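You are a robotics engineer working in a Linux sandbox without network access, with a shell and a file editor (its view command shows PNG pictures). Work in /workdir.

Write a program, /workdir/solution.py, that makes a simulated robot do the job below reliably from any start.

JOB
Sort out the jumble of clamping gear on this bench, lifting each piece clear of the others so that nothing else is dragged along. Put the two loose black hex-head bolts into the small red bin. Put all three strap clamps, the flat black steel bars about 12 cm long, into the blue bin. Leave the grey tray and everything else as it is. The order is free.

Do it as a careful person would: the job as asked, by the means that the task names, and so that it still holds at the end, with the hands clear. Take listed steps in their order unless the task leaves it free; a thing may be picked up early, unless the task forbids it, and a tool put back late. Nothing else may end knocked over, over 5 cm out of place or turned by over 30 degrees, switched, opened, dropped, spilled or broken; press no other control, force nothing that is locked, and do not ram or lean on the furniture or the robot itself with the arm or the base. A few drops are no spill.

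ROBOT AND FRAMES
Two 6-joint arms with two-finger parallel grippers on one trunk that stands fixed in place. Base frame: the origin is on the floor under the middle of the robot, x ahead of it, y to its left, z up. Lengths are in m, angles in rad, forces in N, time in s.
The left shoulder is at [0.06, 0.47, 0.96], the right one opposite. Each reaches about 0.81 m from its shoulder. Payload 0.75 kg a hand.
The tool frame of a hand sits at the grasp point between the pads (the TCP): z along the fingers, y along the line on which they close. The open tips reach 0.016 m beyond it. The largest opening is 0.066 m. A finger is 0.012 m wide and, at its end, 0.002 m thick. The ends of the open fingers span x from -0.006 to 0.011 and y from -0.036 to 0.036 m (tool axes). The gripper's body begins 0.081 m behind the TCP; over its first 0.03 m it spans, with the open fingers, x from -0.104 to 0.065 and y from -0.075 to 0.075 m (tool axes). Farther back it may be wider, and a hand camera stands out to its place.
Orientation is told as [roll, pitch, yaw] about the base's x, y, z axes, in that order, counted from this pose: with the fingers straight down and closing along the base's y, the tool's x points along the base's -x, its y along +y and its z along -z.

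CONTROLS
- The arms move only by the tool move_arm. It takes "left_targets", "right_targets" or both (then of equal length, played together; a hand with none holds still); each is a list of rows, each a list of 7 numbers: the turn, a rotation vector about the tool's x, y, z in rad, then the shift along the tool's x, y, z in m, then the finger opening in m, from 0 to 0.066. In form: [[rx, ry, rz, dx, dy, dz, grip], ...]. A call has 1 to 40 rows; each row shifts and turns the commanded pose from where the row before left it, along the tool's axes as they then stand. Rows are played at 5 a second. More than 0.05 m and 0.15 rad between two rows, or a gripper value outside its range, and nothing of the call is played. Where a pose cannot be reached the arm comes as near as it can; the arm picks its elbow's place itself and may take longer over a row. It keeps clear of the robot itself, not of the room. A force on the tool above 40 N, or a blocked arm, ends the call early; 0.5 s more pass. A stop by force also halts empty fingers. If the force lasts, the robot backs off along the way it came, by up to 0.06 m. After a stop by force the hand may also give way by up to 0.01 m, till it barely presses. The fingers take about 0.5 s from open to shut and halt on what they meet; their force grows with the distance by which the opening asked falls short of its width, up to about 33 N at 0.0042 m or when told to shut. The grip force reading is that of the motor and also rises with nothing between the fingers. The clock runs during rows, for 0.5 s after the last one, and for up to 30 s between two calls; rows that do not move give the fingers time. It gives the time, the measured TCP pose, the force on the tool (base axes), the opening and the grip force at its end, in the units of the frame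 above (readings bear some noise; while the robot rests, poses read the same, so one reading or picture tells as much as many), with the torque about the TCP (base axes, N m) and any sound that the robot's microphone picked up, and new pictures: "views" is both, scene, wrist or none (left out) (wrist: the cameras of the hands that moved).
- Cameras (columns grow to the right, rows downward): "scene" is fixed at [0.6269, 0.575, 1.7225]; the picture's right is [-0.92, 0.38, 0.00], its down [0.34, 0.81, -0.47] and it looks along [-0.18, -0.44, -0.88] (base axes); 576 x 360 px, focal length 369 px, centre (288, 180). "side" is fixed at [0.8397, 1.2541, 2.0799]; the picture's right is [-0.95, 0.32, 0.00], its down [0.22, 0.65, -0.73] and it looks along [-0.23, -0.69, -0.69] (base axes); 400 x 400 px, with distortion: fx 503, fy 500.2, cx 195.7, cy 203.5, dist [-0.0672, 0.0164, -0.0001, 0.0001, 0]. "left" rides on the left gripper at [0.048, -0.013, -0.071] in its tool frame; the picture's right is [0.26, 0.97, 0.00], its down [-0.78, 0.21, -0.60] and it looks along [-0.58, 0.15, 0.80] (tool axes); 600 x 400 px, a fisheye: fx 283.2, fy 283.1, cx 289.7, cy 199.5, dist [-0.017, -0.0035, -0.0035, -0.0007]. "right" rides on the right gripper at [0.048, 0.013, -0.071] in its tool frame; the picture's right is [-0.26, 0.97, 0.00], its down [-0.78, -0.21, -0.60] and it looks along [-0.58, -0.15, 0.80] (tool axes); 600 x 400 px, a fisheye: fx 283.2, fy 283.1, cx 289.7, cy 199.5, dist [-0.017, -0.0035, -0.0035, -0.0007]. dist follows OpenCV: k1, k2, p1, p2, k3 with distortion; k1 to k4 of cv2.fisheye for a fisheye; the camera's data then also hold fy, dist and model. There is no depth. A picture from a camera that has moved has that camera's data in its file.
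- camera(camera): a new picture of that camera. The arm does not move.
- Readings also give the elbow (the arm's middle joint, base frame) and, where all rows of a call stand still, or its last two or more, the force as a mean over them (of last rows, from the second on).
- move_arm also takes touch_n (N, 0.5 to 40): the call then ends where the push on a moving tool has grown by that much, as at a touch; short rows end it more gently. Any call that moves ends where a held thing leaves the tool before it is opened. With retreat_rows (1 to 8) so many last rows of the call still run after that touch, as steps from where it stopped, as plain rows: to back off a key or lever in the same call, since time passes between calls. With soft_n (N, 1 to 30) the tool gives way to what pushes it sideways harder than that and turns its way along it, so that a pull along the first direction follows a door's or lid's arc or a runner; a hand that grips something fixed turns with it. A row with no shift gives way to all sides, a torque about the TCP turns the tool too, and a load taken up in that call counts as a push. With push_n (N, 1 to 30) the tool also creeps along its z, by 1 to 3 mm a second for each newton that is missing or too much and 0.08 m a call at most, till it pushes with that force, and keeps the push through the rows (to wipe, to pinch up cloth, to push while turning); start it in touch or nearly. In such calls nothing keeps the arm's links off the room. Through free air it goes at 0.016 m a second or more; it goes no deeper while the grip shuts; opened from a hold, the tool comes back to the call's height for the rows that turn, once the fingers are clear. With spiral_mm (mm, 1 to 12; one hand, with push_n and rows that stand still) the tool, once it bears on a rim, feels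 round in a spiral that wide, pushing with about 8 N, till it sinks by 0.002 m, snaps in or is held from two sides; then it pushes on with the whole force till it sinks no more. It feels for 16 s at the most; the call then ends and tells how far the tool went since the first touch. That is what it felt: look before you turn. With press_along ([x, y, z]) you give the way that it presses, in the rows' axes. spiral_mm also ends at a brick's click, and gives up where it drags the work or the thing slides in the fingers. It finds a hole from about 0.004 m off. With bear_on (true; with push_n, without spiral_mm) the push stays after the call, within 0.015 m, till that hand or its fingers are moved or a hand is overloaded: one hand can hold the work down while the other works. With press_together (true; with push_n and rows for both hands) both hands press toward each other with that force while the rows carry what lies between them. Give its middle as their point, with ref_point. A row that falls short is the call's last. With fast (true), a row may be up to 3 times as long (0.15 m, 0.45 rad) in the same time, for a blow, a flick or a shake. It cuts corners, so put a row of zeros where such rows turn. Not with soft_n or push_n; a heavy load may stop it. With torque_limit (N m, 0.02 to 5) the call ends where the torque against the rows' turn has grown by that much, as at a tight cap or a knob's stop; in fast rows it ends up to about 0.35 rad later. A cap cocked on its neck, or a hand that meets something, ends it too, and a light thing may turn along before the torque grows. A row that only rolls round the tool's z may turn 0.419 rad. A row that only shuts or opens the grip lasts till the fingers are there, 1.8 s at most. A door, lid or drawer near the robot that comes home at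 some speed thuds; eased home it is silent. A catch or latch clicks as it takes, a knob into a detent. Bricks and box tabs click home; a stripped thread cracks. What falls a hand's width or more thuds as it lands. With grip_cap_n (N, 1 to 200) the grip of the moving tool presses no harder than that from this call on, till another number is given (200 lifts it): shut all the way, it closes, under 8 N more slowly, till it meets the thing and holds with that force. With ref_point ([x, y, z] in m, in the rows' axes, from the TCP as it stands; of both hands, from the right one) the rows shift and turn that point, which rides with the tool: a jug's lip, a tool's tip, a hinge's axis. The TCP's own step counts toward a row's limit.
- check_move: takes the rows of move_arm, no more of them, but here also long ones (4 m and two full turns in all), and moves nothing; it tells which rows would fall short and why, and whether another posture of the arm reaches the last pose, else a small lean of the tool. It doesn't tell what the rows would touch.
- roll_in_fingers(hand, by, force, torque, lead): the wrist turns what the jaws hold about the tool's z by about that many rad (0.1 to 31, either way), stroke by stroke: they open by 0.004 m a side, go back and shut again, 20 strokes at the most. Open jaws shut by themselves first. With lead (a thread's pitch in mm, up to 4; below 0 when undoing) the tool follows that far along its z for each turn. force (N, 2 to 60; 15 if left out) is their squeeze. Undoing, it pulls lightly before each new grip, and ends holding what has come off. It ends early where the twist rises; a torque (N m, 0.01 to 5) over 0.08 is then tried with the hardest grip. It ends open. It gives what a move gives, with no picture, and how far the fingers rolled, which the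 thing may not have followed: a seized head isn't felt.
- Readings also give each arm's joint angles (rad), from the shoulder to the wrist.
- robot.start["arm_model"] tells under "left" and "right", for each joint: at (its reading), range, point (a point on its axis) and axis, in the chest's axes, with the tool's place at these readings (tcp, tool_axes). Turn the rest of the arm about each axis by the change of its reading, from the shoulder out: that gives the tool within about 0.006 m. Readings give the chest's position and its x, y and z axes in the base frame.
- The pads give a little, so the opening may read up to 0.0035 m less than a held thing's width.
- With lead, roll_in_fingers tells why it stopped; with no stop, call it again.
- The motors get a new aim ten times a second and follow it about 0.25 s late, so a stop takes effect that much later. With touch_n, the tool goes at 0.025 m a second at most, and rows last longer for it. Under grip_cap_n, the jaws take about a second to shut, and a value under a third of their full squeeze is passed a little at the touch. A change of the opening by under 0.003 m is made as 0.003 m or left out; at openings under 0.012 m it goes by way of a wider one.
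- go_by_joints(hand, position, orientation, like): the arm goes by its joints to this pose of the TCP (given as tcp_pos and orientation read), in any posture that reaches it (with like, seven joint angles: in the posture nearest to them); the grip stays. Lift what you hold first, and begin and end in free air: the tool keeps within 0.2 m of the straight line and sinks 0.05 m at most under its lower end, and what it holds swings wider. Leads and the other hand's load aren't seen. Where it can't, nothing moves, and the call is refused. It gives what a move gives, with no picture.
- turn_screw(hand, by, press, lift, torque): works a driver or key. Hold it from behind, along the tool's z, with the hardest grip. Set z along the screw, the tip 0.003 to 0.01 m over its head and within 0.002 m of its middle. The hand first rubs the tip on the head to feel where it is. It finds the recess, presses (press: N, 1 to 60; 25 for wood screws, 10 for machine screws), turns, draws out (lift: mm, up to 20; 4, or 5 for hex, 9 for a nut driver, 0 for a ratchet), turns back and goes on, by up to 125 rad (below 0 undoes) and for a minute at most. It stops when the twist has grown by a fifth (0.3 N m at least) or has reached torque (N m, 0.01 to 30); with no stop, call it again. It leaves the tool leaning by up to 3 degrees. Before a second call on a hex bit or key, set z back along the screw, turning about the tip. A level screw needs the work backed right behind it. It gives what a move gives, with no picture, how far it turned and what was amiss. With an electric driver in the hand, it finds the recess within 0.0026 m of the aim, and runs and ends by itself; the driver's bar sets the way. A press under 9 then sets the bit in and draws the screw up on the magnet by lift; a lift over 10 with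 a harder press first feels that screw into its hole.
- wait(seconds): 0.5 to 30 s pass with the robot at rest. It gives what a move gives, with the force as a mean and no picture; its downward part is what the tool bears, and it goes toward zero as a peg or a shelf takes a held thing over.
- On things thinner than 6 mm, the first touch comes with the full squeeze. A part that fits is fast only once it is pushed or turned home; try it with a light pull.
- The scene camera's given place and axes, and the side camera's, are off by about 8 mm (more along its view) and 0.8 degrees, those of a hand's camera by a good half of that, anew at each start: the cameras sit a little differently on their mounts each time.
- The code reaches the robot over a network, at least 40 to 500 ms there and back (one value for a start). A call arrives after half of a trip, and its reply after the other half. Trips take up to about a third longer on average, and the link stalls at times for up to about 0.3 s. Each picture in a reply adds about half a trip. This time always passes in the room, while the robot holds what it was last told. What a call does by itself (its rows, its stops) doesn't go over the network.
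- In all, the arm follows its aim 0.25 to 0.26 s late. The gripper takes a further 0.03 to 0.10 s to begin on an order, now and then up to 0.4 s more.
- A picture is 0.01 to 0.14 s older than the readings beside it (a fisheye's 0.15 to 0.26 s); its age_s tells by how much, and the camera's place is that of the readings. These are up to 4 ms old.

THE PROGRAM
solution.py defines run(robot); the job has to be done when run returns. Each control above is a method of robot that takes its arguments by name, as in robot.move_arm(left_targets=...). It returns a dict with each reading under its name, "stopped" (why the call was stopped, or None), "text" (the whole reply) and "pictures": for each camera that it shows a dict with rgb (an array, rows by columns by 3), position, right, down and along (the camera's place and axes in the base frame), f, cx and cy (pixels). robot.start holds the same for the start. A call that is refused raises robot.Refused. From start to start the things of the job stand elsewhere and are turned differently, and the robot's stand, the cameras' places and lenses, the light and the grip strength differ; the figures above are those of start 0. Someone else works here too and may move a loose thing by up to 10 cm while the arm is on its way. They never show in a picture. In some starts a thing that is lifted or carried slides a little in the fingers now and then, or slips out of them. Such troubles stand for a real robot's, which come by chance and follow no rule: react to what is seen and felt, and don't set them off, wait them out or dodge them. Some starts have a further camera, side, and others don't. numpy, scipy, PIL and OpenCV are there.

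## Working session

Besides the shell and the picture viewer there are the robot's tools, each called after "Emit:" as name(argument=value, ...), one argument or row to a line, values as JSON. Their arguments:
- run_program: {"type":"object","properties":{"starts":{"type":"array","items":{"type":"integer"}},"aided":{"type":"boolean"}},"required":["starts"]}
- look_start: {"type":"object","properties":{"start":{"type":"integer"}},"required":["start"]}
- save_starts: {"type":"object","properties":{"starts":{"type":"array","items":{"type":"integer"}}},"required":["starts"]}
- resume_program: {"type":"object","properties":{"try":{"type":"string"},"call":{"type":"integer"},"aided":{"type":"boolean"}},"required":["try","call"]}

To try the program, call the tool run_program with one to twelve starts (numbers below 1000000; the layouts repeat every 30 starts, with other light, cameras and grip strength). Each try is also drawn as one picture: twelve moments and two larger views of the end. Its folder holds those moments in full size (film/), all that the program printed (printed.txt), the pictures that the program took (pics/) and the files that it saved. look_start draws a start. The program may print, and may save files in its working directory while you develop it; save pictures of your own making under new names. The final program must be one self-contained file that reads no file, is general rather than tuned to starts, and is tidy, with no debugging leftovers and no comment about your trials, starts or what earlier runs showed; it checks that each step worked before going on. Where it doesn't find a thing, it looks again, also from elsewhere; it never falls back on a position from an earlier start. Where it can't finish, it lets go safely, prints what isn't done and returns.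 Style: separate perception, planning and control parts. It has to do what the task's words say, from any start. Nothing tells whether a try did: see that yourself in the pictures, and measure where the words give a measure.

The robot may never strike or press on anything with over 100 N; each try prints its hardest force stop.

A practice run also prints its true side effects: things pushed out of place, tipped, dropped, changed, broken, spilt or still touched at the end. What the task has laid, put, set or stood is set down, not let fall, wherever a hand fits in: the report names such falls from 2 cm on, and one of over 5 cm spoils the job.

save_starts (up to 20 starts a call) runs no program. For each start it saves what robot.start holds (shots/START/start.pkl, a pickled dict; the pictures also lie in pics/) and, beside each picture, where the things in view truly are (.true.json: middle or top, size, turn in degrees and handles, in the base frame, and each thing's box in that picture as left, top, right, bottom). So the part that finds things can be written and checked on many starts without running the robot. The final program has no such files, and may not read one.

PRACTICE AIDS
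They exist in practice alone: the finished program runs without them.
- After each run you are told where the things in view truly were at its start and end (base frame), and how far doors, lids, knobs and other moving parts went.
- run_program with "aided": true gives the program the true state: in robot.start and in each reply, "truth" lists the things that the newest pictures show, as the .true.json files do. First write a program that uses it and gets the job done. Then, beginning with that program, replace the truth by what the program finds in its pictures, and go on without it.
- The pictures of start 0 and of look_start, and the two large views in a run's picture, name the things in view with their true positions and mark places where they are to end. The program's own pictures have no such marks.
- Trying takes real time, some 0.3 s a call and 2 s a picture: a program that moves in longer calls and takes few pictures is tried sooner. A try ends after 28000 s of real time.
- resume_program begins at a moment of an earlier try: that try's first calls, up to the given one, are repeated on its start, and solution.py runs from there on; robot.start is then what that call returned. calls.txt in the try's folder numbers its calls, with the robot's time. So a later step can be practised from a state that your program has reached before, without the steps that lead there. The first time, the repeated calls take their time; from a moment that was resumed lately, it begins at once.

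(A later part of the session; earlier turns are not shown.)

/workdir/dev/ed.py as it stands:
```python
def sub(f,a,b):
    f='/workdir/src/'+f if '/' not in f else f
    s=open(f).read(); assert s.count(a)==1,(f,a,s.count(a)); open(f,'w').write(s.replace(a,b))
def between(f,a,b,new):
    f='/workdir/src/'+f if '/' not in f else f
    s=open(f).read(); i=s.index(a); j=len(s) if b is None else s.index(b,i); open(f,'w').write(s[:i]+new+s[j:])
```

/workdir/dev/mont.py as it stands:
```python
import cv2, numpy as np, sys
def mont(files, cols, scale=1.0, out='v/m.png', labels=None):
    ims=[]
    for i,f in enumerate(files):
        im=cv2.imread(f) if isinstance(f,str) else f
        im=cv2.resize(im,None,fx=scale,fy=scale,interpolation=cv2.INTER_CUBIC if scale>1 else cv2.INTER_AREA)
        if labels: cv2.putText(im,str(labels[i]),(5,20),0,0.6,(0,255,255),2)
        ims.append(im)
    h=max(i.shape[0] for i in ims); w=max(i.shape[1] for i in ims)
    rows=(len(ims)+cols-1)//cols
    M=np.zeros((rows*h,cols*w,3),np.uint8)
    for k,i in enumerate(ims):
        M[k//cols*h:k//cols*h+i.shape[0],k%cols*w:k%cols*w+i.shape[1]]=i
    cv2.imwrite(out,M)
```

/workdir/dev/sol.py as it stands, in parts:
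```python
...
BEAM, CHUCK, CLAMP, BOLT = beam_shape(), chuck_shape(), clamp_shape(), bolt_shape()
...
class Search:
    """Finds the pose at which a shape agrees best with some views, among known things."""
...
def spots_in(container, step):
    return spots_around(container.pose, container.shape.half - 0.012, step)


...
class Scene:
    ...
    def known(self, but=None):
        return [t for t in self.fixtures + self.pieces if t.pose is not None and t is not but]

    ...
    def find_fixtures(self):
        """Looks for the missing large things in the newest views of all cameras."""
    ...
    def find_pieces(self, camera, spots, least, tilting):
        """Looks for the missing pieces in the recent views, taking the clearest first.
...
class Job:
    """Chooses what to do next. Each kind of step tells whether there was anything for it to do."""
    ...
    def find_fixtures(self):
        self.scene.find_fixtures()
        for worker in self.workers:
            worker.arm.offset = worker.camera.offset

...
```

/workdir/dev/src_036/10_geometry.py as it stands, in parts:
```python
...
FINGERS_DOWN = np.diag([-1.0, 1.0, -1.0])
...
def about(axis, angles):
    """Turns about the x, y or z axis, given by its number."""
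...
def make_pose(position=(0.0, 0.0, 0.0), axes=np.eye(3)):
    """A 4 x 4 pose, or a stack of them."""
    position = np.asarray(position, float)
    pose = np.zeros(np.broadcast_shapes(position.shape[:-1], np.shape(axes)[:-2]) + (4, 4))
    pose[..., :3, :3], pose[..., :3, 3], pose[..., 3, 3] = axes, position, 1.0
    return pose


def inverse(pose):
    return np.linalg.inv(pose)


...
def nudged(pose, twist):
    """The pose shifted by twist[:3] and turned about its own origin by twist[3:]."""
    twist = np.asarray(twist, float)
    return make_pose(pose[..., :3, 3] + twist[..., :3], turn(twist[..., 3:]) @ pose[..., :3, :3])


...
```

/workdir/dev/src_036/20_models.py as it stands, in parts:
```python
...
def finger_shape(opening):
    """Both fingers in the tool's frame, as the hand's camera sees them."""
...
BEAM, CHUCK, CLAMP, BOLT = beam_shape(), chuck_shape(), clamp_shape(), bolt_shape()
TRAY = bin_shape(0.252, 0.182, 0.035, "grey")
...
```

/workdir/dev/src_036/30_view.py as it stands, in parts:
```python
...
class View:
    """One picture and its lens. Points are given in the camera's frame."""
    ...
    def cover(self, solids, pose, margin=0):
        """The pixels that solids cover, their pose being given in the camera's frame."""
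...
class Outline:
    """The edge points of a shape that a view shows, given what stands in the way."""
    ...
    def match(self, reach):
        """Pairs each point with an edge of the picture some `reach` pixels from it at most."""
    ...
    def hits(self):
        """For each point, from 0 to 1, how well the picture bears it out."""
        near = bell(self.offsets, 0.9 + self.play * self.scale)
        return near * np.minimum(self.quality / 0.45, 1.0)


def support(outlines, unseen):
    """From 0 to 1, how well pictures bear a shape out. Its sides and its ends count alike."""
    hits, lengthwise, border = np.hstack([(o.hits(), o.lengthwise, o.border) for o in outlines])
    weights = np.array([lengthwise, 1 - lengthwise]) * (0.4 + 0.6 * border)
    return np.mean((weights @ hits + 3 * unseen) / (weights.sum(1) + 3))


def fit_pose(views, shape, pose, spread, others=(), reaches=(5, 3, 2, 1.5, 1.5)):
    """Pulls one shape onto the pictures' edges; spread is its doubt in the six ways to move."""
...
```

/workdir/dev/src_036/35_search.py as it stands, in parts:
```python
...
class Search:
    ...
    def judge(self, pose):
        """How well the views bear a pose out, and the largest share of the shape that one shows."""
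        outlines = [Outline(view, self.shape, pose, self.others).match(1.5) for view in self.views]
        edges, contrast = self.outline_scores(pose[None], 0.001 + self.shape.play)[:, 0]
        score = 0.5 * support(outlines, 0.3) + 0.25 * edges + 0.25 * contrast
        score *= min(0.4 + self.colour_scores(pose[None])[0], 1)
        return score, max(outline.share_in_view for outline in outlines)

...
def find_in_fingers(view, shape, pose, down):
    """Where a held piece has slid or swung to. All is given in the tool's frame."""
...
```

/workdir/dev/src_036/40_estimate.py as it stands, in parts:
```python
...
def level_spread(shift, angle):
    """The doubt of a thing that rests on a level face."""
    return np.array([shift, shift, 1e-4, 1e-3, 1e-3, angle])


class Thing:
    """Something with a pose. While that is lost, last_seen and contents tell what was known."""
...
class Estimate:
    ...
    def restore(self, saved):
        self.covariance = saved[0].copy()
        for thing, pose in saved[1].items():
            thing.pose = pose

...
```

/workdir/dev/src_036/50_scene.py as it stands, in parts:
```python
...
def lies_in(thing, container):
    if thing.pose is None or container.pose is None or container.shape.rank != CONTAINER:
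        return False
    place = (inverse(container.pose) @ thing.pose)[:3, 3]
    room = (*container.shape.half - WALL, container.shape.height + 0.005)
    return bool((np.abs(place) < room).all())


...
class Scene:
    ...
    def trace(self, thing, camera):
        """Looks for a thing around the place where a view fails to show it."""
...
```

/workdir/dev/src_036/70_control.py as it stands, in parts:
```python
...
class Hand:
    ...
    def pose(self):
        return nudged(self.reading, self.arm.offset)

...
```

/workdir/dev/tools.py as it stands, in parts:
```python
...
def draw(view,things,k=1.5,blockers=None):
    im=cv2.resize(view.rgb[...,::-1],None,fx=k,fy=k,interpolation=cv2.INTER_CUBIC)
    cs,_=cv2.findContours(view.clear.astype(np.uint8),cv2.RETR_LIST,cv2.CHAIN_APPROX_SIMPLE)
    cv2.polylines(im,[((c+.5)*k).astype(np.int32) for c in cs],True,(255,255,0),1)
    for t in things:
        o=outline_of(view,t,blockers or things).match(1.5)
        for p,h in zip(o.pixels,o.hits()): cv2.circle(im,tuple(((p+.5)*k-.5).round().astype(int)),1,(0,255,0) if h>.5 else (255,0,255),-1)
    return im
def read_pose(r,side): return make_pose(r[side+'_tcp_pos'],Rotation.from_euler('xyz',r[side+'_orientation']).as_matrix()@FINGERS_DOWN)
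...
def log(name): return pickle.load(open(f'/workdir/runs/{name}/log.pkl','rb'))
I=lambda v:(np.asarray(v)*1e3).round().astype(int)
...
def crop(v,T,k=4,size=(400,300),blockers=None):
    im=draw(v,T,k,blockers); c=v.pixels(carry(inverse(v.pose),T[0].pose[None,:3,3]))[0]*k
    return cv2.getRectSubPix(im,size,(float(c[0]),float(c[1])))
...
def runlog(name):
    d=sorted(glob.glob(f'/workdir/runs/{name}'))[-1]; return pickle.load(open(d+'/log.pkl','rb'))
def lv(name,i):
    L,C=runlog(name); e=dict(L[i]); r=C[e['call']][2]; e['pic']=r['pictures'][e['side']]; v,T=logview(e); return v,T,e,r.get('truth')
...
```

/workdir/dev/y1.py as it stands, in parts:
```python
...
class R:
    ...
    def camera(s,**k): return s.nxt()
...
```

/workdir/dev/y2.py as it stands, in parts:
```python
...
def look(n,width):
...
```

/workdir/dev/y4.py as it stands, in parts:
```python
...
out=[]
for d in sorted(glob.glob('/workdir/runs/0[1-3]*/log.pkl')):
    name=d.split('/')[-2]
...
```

```bash
cd /workdir && export OMP_NUM_THREADS=1 && cat > dev/y5.py <<'EOF'
"""support of the held clamp, right way round against end for end"""
from tools import *
H=pickle.load(open('held.pkl','rb'))
FLIP=make_pose((0.005,0,0),about(2,np.pi))
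def fview(x):
    v=View(x['pic']); v.clear=v.lens_area&~v.cover(finger_shape(x['width']).solids,inverse(x['mount']),4); v.pose=x['mount']; return v
def sup(v,p): return support([Outline(v,CLAMP,p).match(1.5)],.3)
if __name__=='__main__':
  for name,i,ok,seq in H[int(sys.argv[1])::2]:
    o=[]
    for x in seq[:2]:
        v=fview(x); p0=seq[0]['load0']; down=-x['pose'][2,:3]
        a=find_in_fingers(v,CLAMP,p0,down)
        bs=[find_in_fingers(v,CLAMP,p0@make_pose((s,0,0))@FLIP,down) for s in (-.012,0,.012)]
        o.append('%.2f (%3d) flip %s'%(sup(v,a),1e3*(inverse(p0)@a)[0,3],' '.join('%.2f'%sup(v,b) for b in bs)))
    eye=(inverse(p0)@seq[0]['mount'])[:3,3]
    print('%4d'%I(eye[0]),name[:3],name[9:],i,'' if ok else ok,' | '.join(o),flush=True)
EOF
cd dev && (python3 y5.py 0 > y5a.txt & python3 y5.py 1 > y5b.txt; wait); cat y5a.txt y5b.txt | sort -n
```

```text
 -84 018 18 19  0.66 (  0) flip 0.55 0.48 0.40 | 0.67 (  0) flip 0.70 0.70 0.52
 -77 037 228 18  0.61 ( -1) flip 0.53 0.56 0.38 | 0.70 ( -3) flip 0.70 0.65 0.56
 -66 021 106 20  0.64 (  0) flip 0.67 0.65 0.57 | 0.81 (  1) flip 0.80 0.73 0.69
 -65 020 96 18  0.72 (  0) flip 0.75 0.70 0.61 | 0.71 ( -4) flip 0.73 0.70 0.63
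 -50 020 97 19  0.78 ( -5) flip 0.76 0.74 0.72 | 0.68 (  0) flip 0.65 0.66 0.48
 -44 020 99 18  0.84 (  3) flip 0.82 0.84 0.75 | 0.73 (  0) flip 0.72 0.79 0.77
 -43 018 4 14  0.81 (  0) flip 0.70 0.72 0.58 | 0.69 (  0) flip 0.71 0.68 0.53
 -38 021 106 10  0.46 (  0) flip 0.50 0.52 0.42 | 0.67 ( -2) flip 0.67 0.65 0.57
 -35 020 99 10  0.79 (  0) flip 0.73 0.75 0.56 | 0.65 ( -3) flip 0.64 0.69 0.65
 -29 020 104 4  0.63 (  0) flip 0.68 0.63 0.63 | 0.76 (  0) flip 0.77 0.79 0.71
 -27 020 104 10  0.79 (  0) flip 0.76 0.79 0.61 | 0.77 ( -3) flip 0.79 0.77 0.58
 -26 021 111 10  0.70 (  0) flip 0.62 0.65 0.57 | 0.64 (  0) flip 0.61 0.58 0.47
 -25 020 99 4  0.68 ( -3) flip 0.62 0.61 0.57 | 0.62 ( -3) flip 0.63 0.64 0.60
 -23 020 91 4  0.59 (  0) flip 0.64 0.64 0.53 | 0.56 (  0) flip 0.52 0.57 0.50
 -23 020 96 4  0.56 (  0) flip 0.57 0.56 0.56 | 0.63 (  0) flip 0.58 0.58 0.54
 -22 018 4 8  0.63 (  6) flip 0.59 0.66 0.64 | 0.59 (  4) flip 0.56 0.65 0.62
 -22 026 114 10  0.68 (  0) flip 0.65 0.64 0.65 | 0.68 (  0) flip 0.66 0.68 0.65
 -21 021 110 16  0.75 ( -1) flip 0.68 0.74 0.55 | 0.74 (  0) flip 0.66 0.73 0.58
 -17 026 117 4  0.71 (  0) flip 0.57 0.60 0.56 | 0.75 (  0) flip 0.68 0.69 0.59
 -16 026 117 10  0.67 (  0) flip 0.58 0.64 0.55 | 0.72 ( -2) flip 0.72 0.73 0.68
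 -11 021 110 9  0.75 (  0) flip 0.67 0.67 0.57 | 0.79 (  0) flip 0.72 0.74 0.61
 -11 026 159 20 False 0.71 (  0) flip 0.75 0.73 0.56 | 0.67 ( -1) flip 0.71 0.70 0.56
  -9 026 115 5  0.74 (  0) flip 0.63 0.64 0.57 | 0.76 (  3) flip 0.71 0.78 0.71
  -8 026 115 11  0.76 (  0) flip 0.68 0.68 0.62 | 0.68 ( -2) flip 0.72 0.72 0.62
  -7 020 109 10  0.73 (  0) flip 0.54 0.63 0.42 | 0.73 (  0) flip 0.60 0.66 0.42
  -7 020 97 4  0.71 (  0) flip 0.55 0.64 0.57 | 0.71 ( -2) flip 0.55 0.60 0.60
  -7 032 208 4 None 0.70 (  0) flip 0.59 0.70 0.55 | 0.69 (  0) flip 0.60 0.64 0.59
  -6 021 113 4  0.68 (  0) flip 0.62 0.65 0.55
  -6 031 208 10 None 0.66 ( -2) flip 0.60 0.63 0.49 | 0.62 (  1) flip 0.56 0.65 0.63
  -6 031 208 16 None 0.73 (  0) flip 0.67 0.69 0.58 | 0.66 ( -8) flip 0.62 0.66 0.61
  -6 031 209 4 None 0.69 ( -2) flip 0.61 0.62 0.60 | 0.68 (  0) flip 0.76 0.64 0.62
  -6 032 208 10 None 0.72 (  0) flip 0.54 0.64 0.53 | 0.66 (  0) flip 0.58 0.62 0.56
  -6 032 209 10 None 0.70 (  0) flip 0.61 0.66 0.59 | 0.80 (  0) flip 0.72 0.75 0.61
  -6 032 209 4 None 0.68 ( -2) flip 0.61 0.62 0.61 | 0.70 (  2) flip 0.75 0.68 0.62
  -6 037 228 10  0.73 (  0) flip 0.62 0.69 0.61 | 0.55 (  0) flip 0.59 0.50 0.45
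  -5 020 91 10  0.71 (  0) flip 0.68 0.69 0.56 | 0.59 (  0) flip 0.48 0.48 0.49
  -5 020 96 10  0.60 (  0) flip 0.54 0.55 0.51 | 0.59 (  0) flip 0.58 0.56 0.47
  -5 021 111 4  0.74 (  0) flip 0.65 0.71 0.56 | 0.69 (  0) flip 0.55 0.62 0.56
  -5 032 95 25 None 0.67 ( -2) flip 0.69 0.63 0.58 | 0.68 (  3) flip 0.55 0.59 0.57
  -5 032 95 4 None 0.71 (  0) flip 0.67 0.71 0.62 | 0.65 (  0) flip 0.60 0.63 0.61
  -4 021 95 20  0.67 (  0) flip 0.65 0.64 0.59 | 0.79 (  0) flip 0.75 0.76 0.76
  -4 021 95 4  0.67 ( -2) flip 0.67 0.62 0.57 | 0.64 (  0) flip 0.54 0.62 0.60
  -4 032 95 35 None 0.66 (  0) flip 0.60 0.67 0.61 | 0.78 (  0) flip 0.74 0.75 0.77
  -3 021 95 10  0.65 (  0) flip 0.66 0.63 0.56 | 0.67 (  5) flip 0.58 0.57 0.62
  -2 018 18 11  0.66 (  2) flip 0.55 0.64 0.56 | 0.71 (  1) flip 0.65 0.65 0.57
  -2 020 109 18  0.71 (  0) flip 0.65 0.60 0.54 | 0.68 ( -1) flip 0.63 0.63 0.44
  -1 026 125 10  0.81 (  0) flip 0.73 0.75 0.59 | 0.73 (  0) flip 0.60 0.69 0.54
   0 026 125 4  0.81 (  0) flip 0.75 0.77 0.62 | 0.81 (  0) flip 0.69 0.77 0.69
   1 021 106 4  0.79 (  0) flip 0.71 0.68 0.57 | 0.65 (  0) flip 0.65 0.68 0.53
   3 020 109 4  0.68 ( -2) flip 0.59 0.63 0.48 | 0.83 (  0) flip 0.75 0.75 0.51
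   4 021 113 9  0.64 (  6) flip 0.50 0.62 0.59 | 0.67 (  0) flip 0.55 0.68 0.63
   5 018 38 27  0.70 (  0) flip 0.62 0.66 0.49 | 0.74 ( -2) flip 0.76 0.72 0.62
   5 021 113 25  0.64 ( -3) flip 0.66 0.66 0.57 | 0.79 (  0) flip 0.72 0.74 0.61
   5 026 117 18  0.73 (  0) flip 0.68 0.66 0.53 | 0.74 (  0) flip 0.71 0.69 0.56
   6 031 209 12 None 0.66 (  0) flip 0.63 0.69 0.55 | 0.73 (  0) flip 0.63 0.70 0.64
   6 031 209 24 None 0.71 (  0) flip 0.60 0.67 0.51 | 0.87 (  0) flip 0.77 0.83 0.73
   7 018 8 19  0.72 (  0) flip 0.71 0.67 0.58 | 0.76 (  0) flip 0.63 0.77 0.63
   7 031 208 22 None 0.83 ( -1) flip 0.73 0.79 0.58 | 0.70 (  0) flip 0.66 0.69 0.42
   9 026 115 23  0.72 (  0) flip 0.69 0.70 0.55 | 0.75 (  0) flip 0.67 0.75 0.56
  12 026 114 22  0.72 ( -2) flip 0.73 0.74 0.32 | 0.76 ( -2) flip 0.65 0.73 0.49
  15 020 97 11 False 0.63 ( -5) flip 0.57 0.62 0.57 | 0.69 (  0) flip 0.62 0.68 0.60
  16 020 91 18  0.73 (  0) flip 0.70 0.72 0.40 | 0.79 (  0) flip 0.76 0.74 0.45
  16 032 209 18 None 0.68 (  2) flip 0.62 0.65 0.51 | 0.67 (  2) flip 0.64 0.65 0.52
  17 032 208 20 None 0.70 (  0) flip 0.61 0.65 0.44 | 0.80 ( -1) flip 0.77 0.78 0.63
  18 037 228 4  0.71 (  2) flip 0.59 0.64 0.66 | 0.54 (  0) flip 0.48 0.51 0.47
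  21 018 18 4  0.68 (  0) flip 0.62 0.61 0.61 | 0.70 (  1) flip 0.50 0.61 0.50
  21 018 4 22  0.70 (  0) flip 0.68 0.72 0.59 | 0.85 (  0) flip 0.67 0.83 0.50
  21 021 110 24  0.77 (  0) flip 0.64 0.68 0.39 | 0.73 (  0) flip 0.67 0.71 0.44
  21 026 125 20  0.70 (  0) flip 0.56 0.66 0.54 | 0.80 (  0) flip 0.72 0.76 0.50
  22 032 95 19 None 0.78 (  0) flip 0.71 0.72 0.62 | 0.81 (  0) flip 0.80 0.81 0.74
  25 026 116 23  0.67 (  0) flip 0.61 0.64 0.25 | 0.61 (  0) flip 0.55 0.59 0.51
  26 021 111 18  0.70 (  1) flip 0.66 0.68 0.34 | 0.68 ( -3) flip 0.59 0.62 0.49
  45 020 104 18  0.73 (  0) flip 0.66 0.63 0.51 | 0.65 (  0) flip 0.62 0.63 0.46
  45 021 129 20  0.74 ( -5) flip 0.70 0.72 0.57 | 0.68 ( -2) flip 0.60 0.60 0.53
  54 021 129 10  0.84 (  0) flip 0.74 0.77 0.67 | 0.87 (  0) flip 0.78 0.80 0.68
  57 026 159 14  0.79 (  0) flip 0.71 0.75 0.63 | 0.77 (  0) flip 0.62 0.74 0.49
  63 018 38 11  0.77 (  0) flip 0.70 0.63 0.58 | 0.75 (  0) flip 0.73 0.72 0.64
  65 018 8 10  0.81 (  0) flip 0.72 0.75 0.57 | 0.82 (  0) flip 0.81 0.76 0.69
  65 026 114 4  0.80 (  0) flip 0.69 0.73 0.60 | 0.71 ( -1) flip 0.72 0.74 0.60
  66 026 116 15  0.81 (  0) flip 0.69 0.72 0.64 | 0.79 (  0) flip 0.62 0.66 0.59
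  69 021 129 4  0.76 (  3) flip 0.66 0.73 0.65 | 0.77 (  0) flip 0.55 0.82 0.69
  71 026 159 8  0.71 (  0) flip 0.52 0.63 0.55 | 0.78 (  0) flip 0.62 0.67 0.58
  74 026 116 4  0.80 (  2) flip 0.61 0.65 0.59 | 0.72 (  0) flip 0.62 0.65 0.56
  84 021 113 17  0.76 ( -2) flip 0.63 0.67 0.69 | 0.56 (  2) flip 0.49 0.52 0.49
  89 018 38 4  0.79 ( -2) flip 0.52 0.69 0.70 | 0.71 (  4) flip 0.67 0.68 0.70
  91 018 8 4  0.67 ( -2) flip 0.60 0.68 0.69 | 0.82 ( -1) flip 0.76 0.77 0.74
```

```bash
cd /workdir; python3 - <<'EOF'
import glob,re
# every trace() replacement of a piece: old pose -> new pose
for f in sorted(glob.glob('runs/0[1-3]*/out.txt')):
    if int(f[5:8])<18: continue
    L=[l.rstrip() for l in open(f) if not re.match(r'    [lr] c',l)]; last={}
    for i,l in enumerate(L):
        m=re.match(r'(PLACE|TAKE) (\w\d) \[ *(-?\d+) +(-?\d+) +(-?\d+)\] (-?\d+)',l)
        if m:
            p=list(map(int,m.groups()[2:])); k=m[2]
            if m[1]=='PLACE' and L[i-1]=='LOSE '+k and 'cand' in L[i-2] and k in last:
                d=[a-b for a,b in zip(p,last[k])]; d[3]=(d[3]+180)%360-180
                if abs(d[3])>25 or abs(d[2])>4 or max(map(abs,d[:2]))>15: print(f[5:-8],k,d,last[k],L[i-2][12:150])
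            last[k]=p
EOF
grep -v '^    [lr] c' runs/020_start97/out.txt | sed -n 5,20p | cut -c1-150;  grep -v '^    [lr] c' runs/026_start159/out.txt | grep -B2 'PLACE s' | cut -c1-150 | head -20
```

```text
018_start4 s0 [19, -90, 0, 88] [468, 100, 796, 1]  0.58 [487  10 796] 89; 0.56 [470 101 797] -175; 0.52 [486  44 796] 93; 0.49 [477 101 796] 2
018_start4 s1 [-52, 2, 0, -179] [479, 102, 797, 178]  0.55 [427 104 797] -1; 0.42 [381  57 796] -95
018_start4 s1 [42, -1, -1, 2] [427, 104, 797, -1]  0.64 [469 103 796] 1; 0.54 [430 102 796] -179; 0.50 [425 102 796] 1
020_start97 s2 [4, 0, 0, 176] [376, 21, 797, 89]  0.55 [380  21 797] -95; 0.47 [376  19 796] 90; 0.43 [379  18 797] 85
021_start110 s0 [25, -78, 0, 90] [473, 101, 796, 0]  0.80 [498  23 796] 90; 0.61 [498  29 797] -86; 0.58 [497  43 797] 91; 0.53 [498  16 797] -88
021_start129 s0 [0, 1, 0, 179] [474, 127, 796, -179]  0.78 [474 128 796] 0; 0.65 [474 126 796] -2; 0.62 [470 127 796] -179; 0.55 [455 128 796] 0
026_start125 s1 [-6, -1, 1, -179] [325, 149, 796, 179]  0.65 [319 148 797] 0; 0.65 [318 146 797] -6; 0.58 [320 149 797] 3; 0.57 [322 148 797] 173
031_start208 s0 [-95, -49, -1, 95] [424, 106, 797, 176]  0.57 [329  57 796] -89; 0.52 [332  57 797] -85; 0.47 [329  54 797] 95
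031_start208 s0 [-91, -49, -1, -88] [420, 106, 797, -1]  0.57 [329  57 796] -89; 0.53 [333  58 797] -84; 0.50 [330  53 796] 94
031_start208 s0 [-92, -48, -1, -90] [421, 105, 797, -1]  0.55 [329  57 796] -91; 0.52 [331  58 797] -86; 0.48 [329  52 796] 94; 0.45 [335  58 796] -81
031_start208 s0 [-92, -47, -1, -91] [422, 105, 797, -1]  0.55 [330  58 796] -92; 0.51 [332  58 797] -87; 0.48 [330  54 796] 93
031_start209 s1 [-1, -3, 0, -179] [427, -25, 797, 89]  0.63 [426 -28 797] -90; 0.54 [431 -28 797] -95; 0.54 [428 -27 797] 87; 0.45 [431 -27 797] 83
032_start95 s2 [-41, 0, 0, -12] [615, 271, 796, 111]  0.55 [574 271 796] 99; 0.55 [576 272 797] -78; 0.48 [585 266 789] 101 z[-0.  1.  0.]; 0.46 [577 272 796] 102
032_start95 s0 [78, 0, 0, -180] [536, 270, 796, -66]  0.64 [614 270 796] 114; 0.62 [611 270 796] 111; 0.61 [611 271 797] 112; 0.52 [626 275 789] 115 z[-0.  1.  0.]
  look 1 c5 [431  36 932] [  2   1   1 -23  21 -46] tray:0.84 red :0.73 2.1s
      cand 2 0.74 [376  21 797] 89; 0.70 [439  20 796] 90; 0.67 [423  95 797] 0; 0.67 [378  21 797] 87
      cand 2 0.74 [379 -81 790] -120; 0.72 [436 -75 790] -70; 0.67 [379 -81 790] -117; 0.58 [439 -83 790] -70
PLACE s2 [376  21 797] 89
      cand 2 0.70 [439  20 796] 90; 0.69 [438  20 796] 90; 0.69 [423  95 797] 0; 0.57 [428  96 797] 179
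      cand 2 0.75 [379 -81 790] -120; 0.72 [436 -75 790] -70; 0.64 [380 -81 790] -116; 0.59 [440 -83 790] -70
PLACE b4 [379 -81 790] -120
      cand 2 0.70 [439  20 796] 90; 0.69 [438  20 796] 90; 0.68 [423  95 797] 0; 0.57 [428  96 797] 179
      cand 2 0.72 [436 -75 790] -70; 0.59 [440 -84 790] -70; 0.56 [439 -74 790] -62; 0.53 [454  88 790] 7
PLACE b3 [436 -75 790] -70
      cand 2 0.71 [439  20 796] 90; 0.69 [438  20 796] 90; 0.68 [423  95 797] 0; 0.65 [440  20 796] 88
PLACE s1 [439  20 796] 90
      cand 2 0.68 [423  95 797] 0; 0.64 [423  96 796] 1; 0.56 [428  96 797] 179
PLACE s0 [423  95 797] 0
TAKE s1 [439  20 796] 90 cost 0.4 [44 21  0] lean [ 0.42 -0.12]
  look 2 c8 [442  28 878] [  4   1   1 -17   8 -33] tray:0.89 s0:0.68 s1:0.68 s2:0.83 b3:0.85 b4:0.91 1.5s
PLACE b3 [431 -27 790] -119
      cand 2 0.70 [489  73 796] 89; 0.70 [489  73 796] 90; 0.52 [479 151 797] -179; 0.52 [490  80 797] -89
PLACE s2 [489  73 796] 89
      cand 2 0.54 [478 150 796] -179; 0.49 [480 146 796] -174; 0.37 [429 148 796] 0
PLACE s1 [478 150 796] -179
      cand 2 0.75 [427  73 796] 89; 0.71 [428  73 796] 88; 0.66 [425  73 797] 91; 0.64 [427  78 797] -89
PLACE s0 [427  73 796] 89
--
  look 5 c23 [477  80 925] [  3   7   1 -14  43  21] tray:0.78 red :0.65 s0:0.79 1.5s
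      cand 2 0.72 [487  72 796] 90; 0.71 [488  72 796] 88; 0.71 [487  72 796] 91; 0.53 [488  75 797] -88
PLACE s2 [487  72 796] 90
--
  look 10 c35 [599 341 886] [  2   2   3 -35  32  14] blue:0.87 2.1s
      carry 1.1 to [601 347 797] 70
PLACE s2 [602 345 796] 70
--
      cand 1 0.55 [466 145 797] -177; 0.52 [473 149 796] 0
LOSE s1
PLACE s1 [466 145 797] -177
--
```

```bash
cd /workdir && export OMP_NUM_THREADS=1 && cat > dev/y3.py <<'EOF'
from y2 import *
import io,contextlib
saved=sc.estimate.saved(); rd=w.camera.reading; rng=np.random.default_rng(int(sys.argv[1])); n=collections.Counter()
for _ in range(25):
    sc.estimate.restore(saved); w.camera.reading=rd; d=rng.normal(size=6)*(.003,.002,0,0,0,.025)+(-.002,0,0,0,0,0)
    c.pose=nudged(c.pose,d); o=io.StringIO()
    with contextlib.redirect_stdout(o): look('093',.066)
    k='lost' if c.pose is None else 'flip' if c.pose[0,0]<0 else 'ok'; n[k,'cand' in o.getvalue()]+=1
    if k!='ok': print(I(d[[0,1,5]]),o.getvalue()[:170])
print(n)
EOF
cd dev && (python3 y3.py 0 > y3a.txt & python3 y3.py 1 > y3b.txt; wait); cat y3a.txt y3b.txt
```

```text
Counter({('ok', False): 25})
Counter({('ok', False): 23, ('ok', True): 2})
```

```bash
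cd /workdir && export OMP_NUM_THREADS=1 && cat > dev/y6.py <<'EOF'
"""perception of a clean run's first looks, from its pics folder: y6.py run"""
from tools import *
import sol,json,os
from PIL import Image
def where(p): return '%s %d'%(I(p[:3,3]),np.degrees(np.arctan2(p[1,0],p[0,0])))+('' if p[2,2]>.99 else ' z%s'%p[2,:3].round(2))
def first_looks(name,n=2,verbose=False):
    D='/workdir/runs/%s/pics/'%name
    def pic(f): p=json.load(open(D+f+'.json')); p['rgb']=np.array(Image.open(D+f+'.png').convert('RGB')); return p
    class R:
        class Refused(Exception): pass
        start=dict(start(int(name.split('start')[1])%30))
    R.start['pictures']={c:pic('000_'+c) for c in ('scene','side','left','right') if os.path.exists(D+'000_%s.png'%c)}
    job=Job(R()); job.find_fixtures(); W={w.hand.side:w for w in job.workers}
    nom={s:inverse(w.hand.reading)@View(R.start['pictures'][s]).pose for s,w in W.items()}
    def look(f,width=.066):
        s=f[4:]; w=W[s]; h=w.hand; p=pic(f); h.reading=View(p).pose@inverse(nom[s]); h.width=width; h.picture=lambda:p; w.look(); del h.picture; return w
    fs=[f[:-4] for f in sorted(os.listdir(D)) if f.endswith('png') and f[:3]!='000']
    for f in fs[:n]: w=look(f)
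    return job,w,look,fs
if __name__=='__main__':
    job,w,look,fs=first_looks(sys.argv[1]); sc=job.scene
    _c=Search.candidates
    def cand(s,*a):
        f=_c(s,*a); print('   cand','; '.join('%.2f %s'%(a,where(p)) for a,p in f[:6])); return f
    Search.candidates=cand
    views=list(sc.recent)
    sc.find_pieces(w.camera,spots_in(sc.tray,BOLT.step),.5,False); print([t.pose is not None and where(t.pose) for t in sc.pieces])
    for f,wd in zip(fs[2:4],(.066,.044)): look(f,wd); views.append(w.camera.view); print(f,[t.pose is not None and where(t.pose)+' %.2f'%sc.support(t,w.camera.view) for t in sc.clamps])
    ims=[draw(v,sc.known(),1.5) for v in views]; cv2.imwrite('/workdir/v/a228.png',np.vstack([np.hstack(ims[:2]),np.hstack(ims[2:])]))
EOF
cd dev && python3 y6.py 036_start228
```

```text
   cand 0.74 [527 -10 796] 91; 0.69 [525  -9 796] 92; 0.67 [525 -10 796] 87; 0.67 [463  -9 796] 89; 0.60 [536 -10 789] 90 z[0. 1. 0.]; 0.58 [464  -4 797] -89
   cand 0.77 [ 524 -105  790] -70; 0.75 [ 524 -105  790] -71; 0.74 [ 524 -105  790] -68; 0.68 [ 467 -111  790] -121; 0.68 [ 466 -110  790] -118; 0.58 [ 465 -109  790] -108
   cand 0.75 [527 -10 796] 90; 0.71 [525 -10 796] 87; 0.67 [463  -9 796] 89; 0.60 [536 -10 789] 90 z[0. 1. 0.]; 0.58 [527  -5 797] -89; 0.58 [464  -4 797] -88
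   cand 0.69 [ 467 -111  790] -120; 0.65 [ 467 -111  790] -123; 0.61 [ 464 -109  790] -111; 0.56 [ 462 -118  790] -118; 0.55 [ 460 -120  790] 47; 0.51 [ 455 -128  790] 50
   cand 0.68 [463  -9 796] 90; 0.66 [462  -9 796] 91; 0.58 [515  66 797] 179; 0.58 [464  -4 797] -88; 0.56 [472 -10 788] 89 z[ 0.  1. -0.]; 0.53 [509  66 796] 0
   cand 0.68 [ 467 -111  790] -120; 0.65 [ 467 -111  790] -123; 0.62 [ 465 -109  790] -112; 0.54 [ 462 -118  790] -120; 0.53 [ 461 -120  790] 46; 0.51 [ 461 -117  790] -111
   cand 0.56 [515  67 797] -179; 0.53 [515  69 797] -178; 0.52 [509  66 796] 0; 0.46 [509  68 796] 2; 0.42 [515  68 797] 174
   cand 0.73 [ 467 -110  790] -120; 0.66 [ 468 -111  790] -125; 0.64 [ 464 -109  790] -110; 0.61 [ 466 -111  790] -125; 0.57 [ 462 -117  790] -116; 0.52 [ 461 -119  790] 48
   cand 0.56 [514  67 797] -179; 0.52 [515  65 797] 177; 0.51 [509  66 796] 0; 0.48 [515  70 796] -177; 0.37 [523  70 797] 177; 0.32 [510  67 788] -2 z[0. 1. 0.]
['[515  68 797] -179', '[463 -10 796] 89', '[526 -10 796] 89', '[ 467 -111  790] -119', '[ 524 -105  790] -69']
   cand 0.46 [519  66 796] -1; 0.43 [522  66 796] 173; 0.42 [494  68 796] 176
   cand 0.55 [462 -14 788] -86 z[-0. -1.  0.]; 0.55 [465 -15 789] -91 z[-0. -1. -0.]; 0.53 [465 -14 797] -94; 0.52 [465   5 789] -93 z[-0.  1.  0.]; 0.52 [464   6 788] -91 z[-0. -1. -0.]; 0.50 [467 -20 788] 88 z[ 0. -1. -0.]
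   cand 0.56 [465 -15 789] -91 z[-0. -1. -0.]; 0.55 [462 -14 788] -86 z[-0. -1.  0.]; 0.51 [467 -20 789] 88 z[-0. -1.  0.]; 0.50 [465   5 789] -93 z[-0. -1. -0.]; 0.49 [465 -20 789] 88 z[0. 1. 0.]; 0.49 [464   5 788] -95 z[0. 1. 0.]
   cand 0.75 [ 525 -110  790] -71; 0.55 [ 525 -113  790] -80; 0.55 [ 528 -118  790] -71; 0.49 [ 527 -112  790] -61; 0.45 [ 527 -103  802] -6 z[ 1. -0.  0.]; 0.44 [ 527 -103  802] -15 z[ 1.  0. -0.]
010_left [False, False, '[465 -15 789] -91 z[-0. -1. -0.] 0.67']
013_left [False, False, '[465 -15 789] -91 z[ 0. -1. -0.] 0.57']
```

View /workdir/v/a228.png

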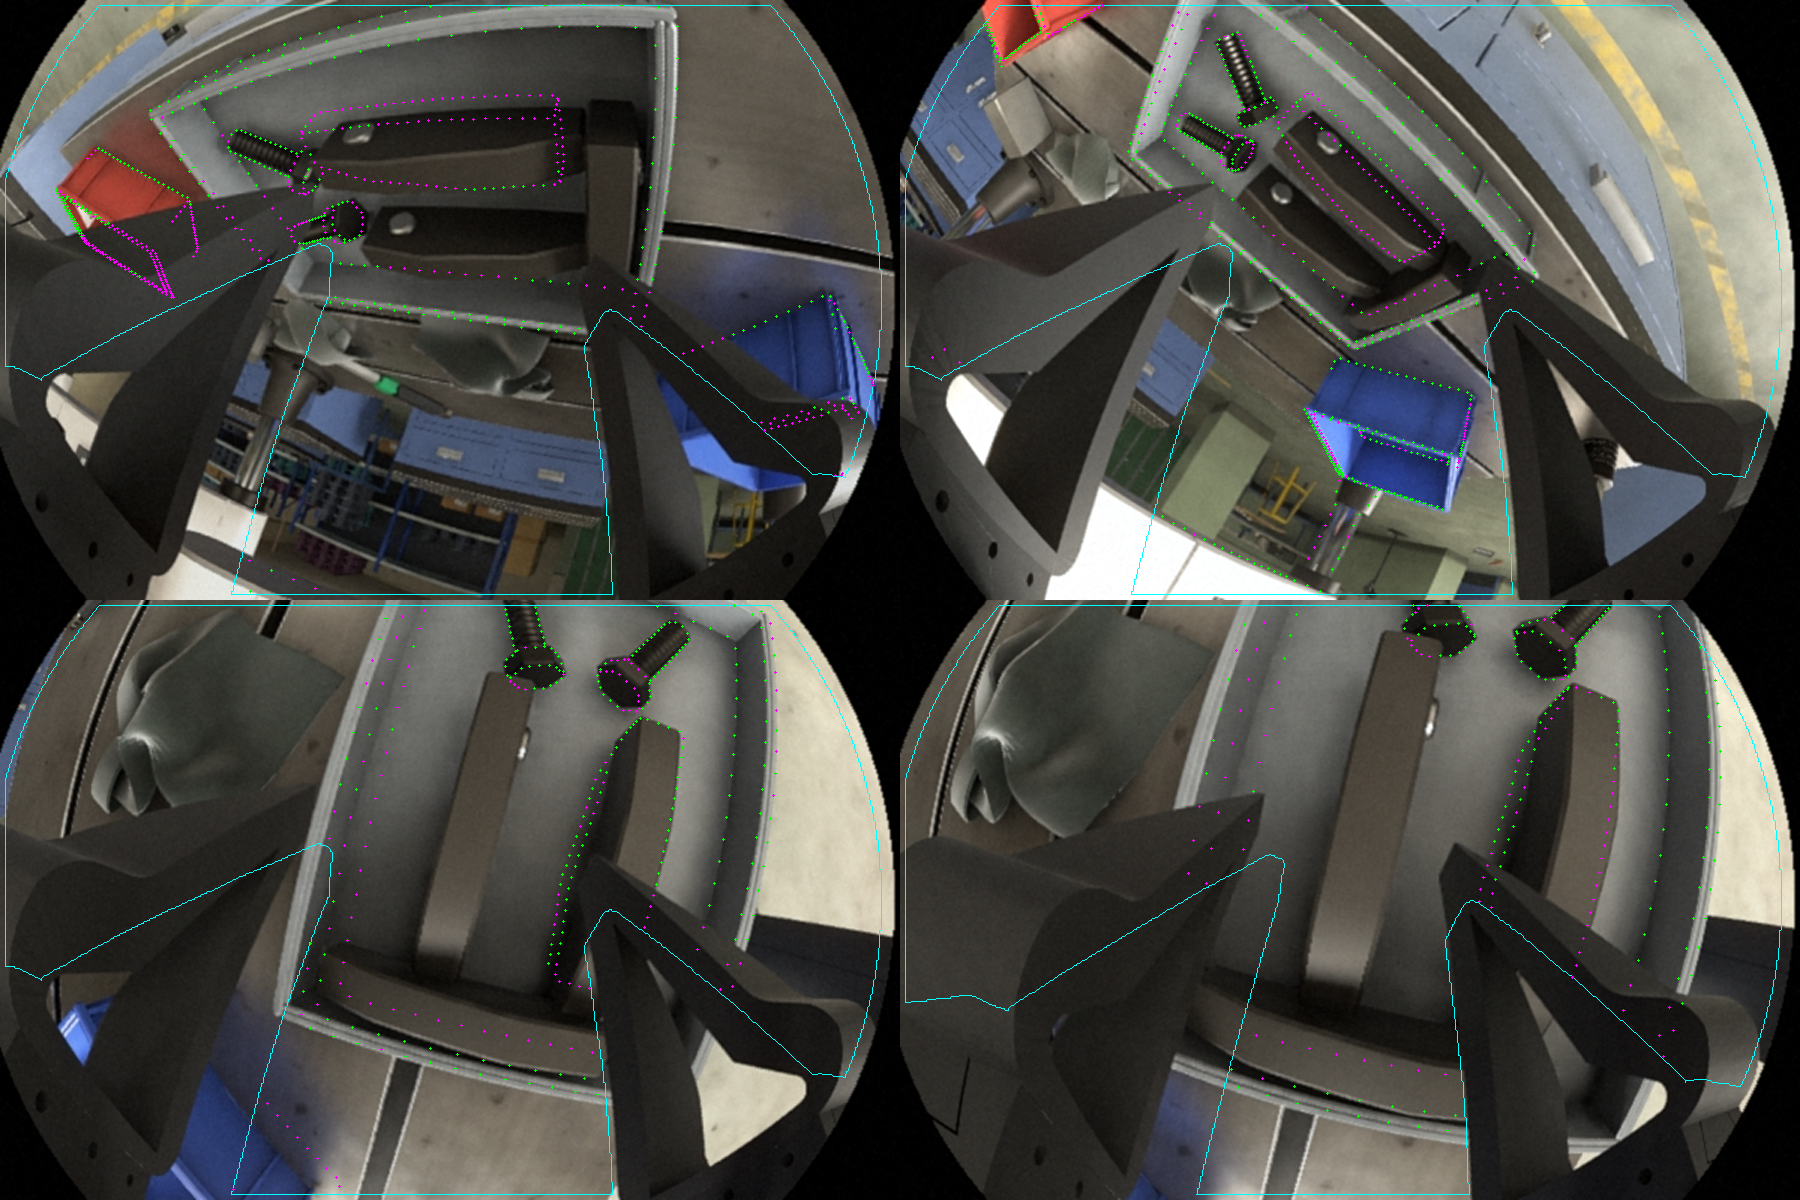

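```bash
cd /workdir && export OMP_NUM_THREADS=1 && PYTHONPATH=dev python3 - <<'EOF'
from ed import *
sub('dev/y6.py',"    job=Job(R());","""    for s in ('left','right'):
        p=View(R.start['pictures'][s]).pose@inverse(inverse(read_pose(start(0),s))@View(start(0)['pictures'][s]).pose)
        R.start[s+'_tcp_pos']=p[:3,3]; R.start[s+'_orientation']=Rotation.from_matrix(p[:3,:3]@FINGERS_DOWN).as_euler('xyz')
    job=Job(R());""")
EOF
cd dev && python3 y6.py 036_start228 | cut -c1-170 | tail -8; cat x9.py; cat x5.py | head -50; ls looks | wc -l
```

```text
   cand 0.73 [ 477 -119  790] -119; 0.72 [ 478 -120  790] -122; 0.64 [ 475 -118  790] -113; 0.59 [ 472 -127  790] -118; 0.56 [ 469 -131  790] 53; 0.56 [ 471 -129  790] 47
   cand 0.61 [525  58 797] -179; 0.57 [519  57 797] 0; 0.55 [525  59 797] -177; 0.52 [519  59 796] 2; 0.51 [525  56 797] 178
   cand 0.79 [ 477 -119  790] -119; 0.76 [ 477 -120  790] -122; 0.66 [ 475 -118  790] -112; 0.57 [ 471 -129  790] 49; 0.57 [ 472 -127  790] -121; 0.57 [ 472 -126  790] -1
   cand 0.60 [525  58 797] -179; 0.57 [519  56 797] 0; 0.56 [519  57 797] 0; 0.56 [525  59 797] -177; 0.53 [525  56 797] 178; 0.52 [519  59 796] 2
['[525  58 797] 179', '[473 -19 796] 89', '[537 -19 796] 90', '[ 477 -119  790] -119', '[ 533 -114  790] -70']
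   cand 0.51 [520  59 797] -1; 0.49 [530  59 797] -177; 0.48 [529  59 797] 4; 0.44 [530  55 796] 175
010_left ['[525  58 797] 179 0.53', '[473 -18 796] 89 0.74', '[536 -19 796] 90 0.58']
013_left ['[525  58 797] 179 0.70', '[473 -18 796] 89 0.87', '[536 -19 796] 90 0.60']
"""x9.py module : two-view search for all five pieces at the first looks"""
import sys,importlib
sys.modules['sol']=importlib.import_module(sys.argv[1])
from tools import *
import time
REL={CLAMP:[(-.03,.034),(.033,.034),(.019,.107)],BOLT:[(-.027,-.069),(.031,-.063)]}
S=[];t0=time.time()
for f in sorted(glob.glob('looks/*.pkl'))[int(sys.argv[2])::2]:
    E=pickle.load(open(f,'rb'))['first']; V=[logview(e)[0] for e in E]; O=[t for t in logview(E[1])[1] if t.shape.rank!=PIECE]
    tr=[t for t in O if t.shape is TRAY]
    if not tr: continue
    sp=spots_in(tr[0],BOLT.step); row=[]
    for sh in (BOLT,BOLT,CLAMP,CLAMP,CLAMP):
        F=Search(V[::-1],sh,sp.mean(0),O).candidates(sp)
        s,p=F[0] if F else (0,None)
        ok=F and np.linalg.norm(p[:2,3]-tr[0].pose[:2,3]-REL[sh],axis=1).min()<.008
        row.append(s if ok else -s)
        if F: O=O+[Thing('',sh,p)]
    S.append(row)
    if min(row)<.55: print(f[10:-4],np.round(row,2))
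print(sys.argv[1],np.percentile(S,[0,10,50],axis=0).round(2),'%.0fs'%(time.time()-t0))
"""x5.py variant : single-view search at watch looks: score at the true place against the best ghost"""
from tools import *
import sol
var=sys.argv[1]; old=sol.tints_of
if var!='asis':
    centre,gain,cap=map(float,var.split(','))
    def tints_of(layers):
        t=old(layers); c=t['cool']; plain=(np.maximum(t['blue'],t['red'])<.35)&(t['light']>3.4)
        t['steel']=-t['light']-gain*np.minimum(np.abs(c-np.median(c[plain])+centre),cap); return t
    sol.tints_of=tints_of
R=[];n=0
for f in sorted(glob.glob('looks/*.pkl')):
    for e in pickle.load(open(f,'rb'))['watch']:
        n+=1
        if n%3 and '208' not in f: continue
        v,T=logview(e); t=T[e['k']]; O=[o for o in T if o is not t]
        box_=[c for c in T if lies_in(t,c)]
        spots=spots_in(box_[0],t.shape.step) if box_ else spots_around(levelled(t.pose),(.12,.12),t.shape.step)
        F=Search([v],t.shape,t.pose[:3,3],O).candidates(spots)
        d=lambda p:np.linalg.norm(p[:2,3]-t.pose[:2,3])
        R.append((f[6:-4],e['i'],t.name[0]+':'+(box_[0].name[:3] if box_ else 'ben'),max([s for s,p in F if d(p)<.009],default=0),max([s for s,p in F if d(p)>=.009],default=0),F and d(F[0][1]),F and F[0][1][:3,0]@t.pose[:3,0]<0))
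pickle.dump(R,open('/tmp/x5_%s.pkl'%var,'wb'))
for k in sorted({r[2] for r in R}):
    A=np.array([r[3:5] for r in R if r[2]==k]); print(var,k,len(A),'true',np.percentile(A[:,0],[0,5,50]).round(2),'ghost',np.percentile(A[:,1],[50,95,100]).round(2),'ghost wins',(A[:,1]>A[:,0]).sum(),'flipped',sum(bool(r[6]) for r in R if r[2]==k))
print(' '.join('%d:%.2f/%.2f'%(r[1],r[3],r[4]) for r in R if '208' in r[0] and r[2][0]=='s'))
41
```

```bash
cd /workdir && export OMP_NUM_THREADS=1 && cat > dev/y7.py <<'EOF'
"""per look: score of a clamp the right way round minus end for end"""
from tools import *
REV=make_pose((0.005,0,0),about(2,np.pi))
R=[]
for d in sorted(glob.glob('/workdir/runs/0[1-3]*/log.pkl'))[int(sys.argv[1])::2]:
    name=d.split('/')[-2]
    if int(name[:3])<18 or int(name[:3]) in (22,23,24,25,27,28,35,31): continue
    L,C=runlog(name)
    for i in range(2,len(L)):
        if L[i]['load']: continue
        v,T,e,_=lv(name,i); tr=[t for t in T if t.shape is TRAY]
        for t in T:
            if t.shape is not CLAMP or not tr or not lies_in(t,tr[0]) or t.pose[2,2]<.98: continue
            x=t.pose[:2,0]
            if abs(x).max()<.98: continue
            O=[o for o in T if o is not t]; share=Outline(v,CLAMP,t.pose,O).share_in_view
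            if share<.45 or np.linalg.norm(v.pose[:3,3]-t.pose[:3,3])>.25: continue
            S=Search([v],CLAMP,t.pose[:3,3],O); sc=[]
            for p in (t.pose,t.pose@REV)[::1 if x.sum()>0 else -1]:
                f=fit_pose(S.views,CLAMP,p,level_spread(.004,.06),O,(4,2.5,1.5)); g=fit_pose([v],CLAMP,p,level_spread(.004,.06),O,(4,2.5,1.5))
                o=Outline(v,CLAMP,g,O).match(1.5)
                sc.append((S.judge(f)[0],support([o],.3),o.hits().mean()))
            R.append((name,i,'C' if abs(x[0])>.9 else 'AB'[int(t.pose[0,3]>tr[0].pose[0,3])],share,x.sum()>0,*np.subtract(*sc)))
pickle.dump(R,open('y7_%s.pkl'%sys.argv[1],'wb'))
EOF
cd dev && (python3 y7.py 0 & python3 y7.py 1; wait); python3 - <<'EOF'
import pickle,numpy as np,collections
R=pickle.load(open('y7_0.pkl','rb'))+pickle.load(open('y7_1.pkl','rb'))
A=np.array([r[3:] for r in R],float)
for lo,hi in ((.45,.6),(.6,.75),(.75,.9),(.9,1.01)):
    m=(A[:,0]>=lo)&(A[:,0]<hi); print(lo,m.sum())
    for k,n in ((2,'judge'),(3,'support'),(4,'hits')): print('   ',n,np.percentile(A[m,k],[0,2,10,50,90]).round(2),'neg %.2f'%(A[m,k]<0).mean())
print([(r[0][4:],r[1],r[2],round(r[3],2),*np.round(r[5:],2).tolist()) for r in R if not r[4]].__repr__().replace('np.float64',''))
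EOF
```

```text
0.45 72
    judge [-0.06 -0.04  0.02  0.13  0.3 ] neg 0.08
    support [-0.07 -0.03  0.03  0.14  0.31] neg 0.03
    hits [-0.03  0.01  0.08  0.19  0.33] neg 0.01
0.6 45
    judge [-0.06 -0.05 -0.01  0.12  0.23] neg 0.13
    support [-0.06 -0.03  0.01  0.14  0.29] neg 0.07
    hits [-0.02  0.03  0.05  0.15  0.29] neg 0.02
0.75 55
    judge [0.03 0.05 0.08 0.13 0.24] neg 0.00
    support [0.01 0.04 0.06 0.15 0.24] neg 0.00
    hits [0.03 0.04 0.09 0.17 0.24] neg 0.00
0.9 206
    judge [-0.33 -0.1  -0.03  0.17  0.27] neg 0.17
    support [-0.32 -0.08  0.03  0.17  0.28] neg 0.05
    hits [-0.14 -0.06  0.03  0.13  0.2 ] neg 0.06
[('start159', 4, 'C', (0.77), 0.08, 0.12, 0.19), ('start159', 12, 'C', (0.68), 0.02, 0.06, 0.04), ('start159', 13, 'C', (0.64), -0.01, -0.02, 0.03), ('start159', 18, 'C', (1.0), -0.31, -0.32, -0.13), ('start159', 19, 'C', (1.0), -0.33, -0.22, -0.09), ('start4', 6, 'C', (0.93), -0.06, -0.08, -0.01), ('start4', 7, 'C', (0.71), 0.05, 0.08, 0.13), ('start97', 8, 'A', (0.97), -0.18, -0.07, -0.06), ('start97', 9, 'A', (1.0), -0.1, -0.06, -0.06), ('start97', 10, 'A', (1.0), -0.07, -0.02, -0.06), ('start129', 8, 'C', (0.58), 0.05, 0.04, 0.05), ('start129', 14, 'C', (1.0), -0.1, -0.14, -0.14), ('start129', 15, 'C', (1.0), -0.26, -0.09, -0.09), ('start129', 16, 'C', (1.0), -0.08, -0.07, 0.04), ('start125', 2, 'C', (0.86), 0.18, 0.14, 0.14), ('start125', 3, 'C', (0.55), 0.03, 0.03, 0.1)]
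```

```bash
cd /workdir/dev && export OMP_NUM_THREADS=1 && cat > y8.py <<'EOF'
from tools import *
REV=make_pose((0.005,0,0),about(2,np.pi))
R=pickle.load(open('y7_0.pkl','rb'))+pickle.load(open('y7_1.pkl','rb'))
print(collections.Counter(r[2] for r in R if r[5]<0 and r[3]>.9),collections.Counter(r[2] for r in R if r[3]>.9))
print(' '.join('%s/%d%s:%.2f,%.2f'%(r[0][9:],r[1],r[2],r[6],r[7]) for r in R if r[4] and min(r[6:])<0))
ims=[]
for name,i,k in (('026_start159',18,0),('020_start97',9,1),('021_start129',14,0)):
    v,T,e,tr=lv(name,i); t=next(t for t in T if t.shape is CLAMP and t.pose[k,0]<-.9 and lies_in(t,T[1])); O=[o for o in T if o is not t]; row=[]
    for p in (t.pose,t.pose@REV):
        g=fit_pose([v],CLAMP,p,level_spread(.004,.06),O,(4,2.5,1.5)); row.append(crop(v,[Thing('',CLAMP,g)],2,(600,600),O)); print(name,I(g[:3,3]-T[1].pose[:3,3]),g[:2,0])
    print([I(np.subtract(x['centre'],[y for y in tr if 'tray' in y['name']][0]['centre'])) for x in tr if 'strap' in x['name']])
    ims.append(np.vstack(row))
cv2.imwrite('/workdir/v/a228.png',(255*(np.hstack(ims)/255)**.7).astype(np.uint8))
EOF
python3 y8.py
```

```text
Counter({'A': 20, 'B': 9, 'C': 6}) Counter({'C': 102, 'A': 56, 'B': 48})
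99/16C:0.02,-0.01 110/3C:-0.01,0.11 113/6A:0.07,-0.02 113/22C:0.08,-0.00 113/24C:0.07,-0.01 208/17C:0.07,-0.01 95/3C:-0.06,0.18 18/3C:-0.07,-0.03 18/16C:0.09,-0.00 4/5B:-0.02,0.01 4/7B:-0.04,0.03 106/3C:-0.07,0.09
026_start159 [ 16 106  21] [-1.    -0.009]
026_start159 [ 12 106  21] [1. 0.]
[array([ 19, 107,   6]), array([113, 331,   6]), array([147, 307,   6])]
020_start97 [-29  33  21] [-0.047 -0.999]
020_start97 [-29  31  21] [0.038 0.999]
[array([ 19, 107,   6]), array([-30,  34,   6]), array([214, 299,   6])]
021_start129 [ 16 107  21] [-1.    -0.021]
021_start129 [ 15 106  21] [1.    0.009]
[array([ 19, 107,   6]), array([115, 333,   6]), array([145, 305,   6])]
```

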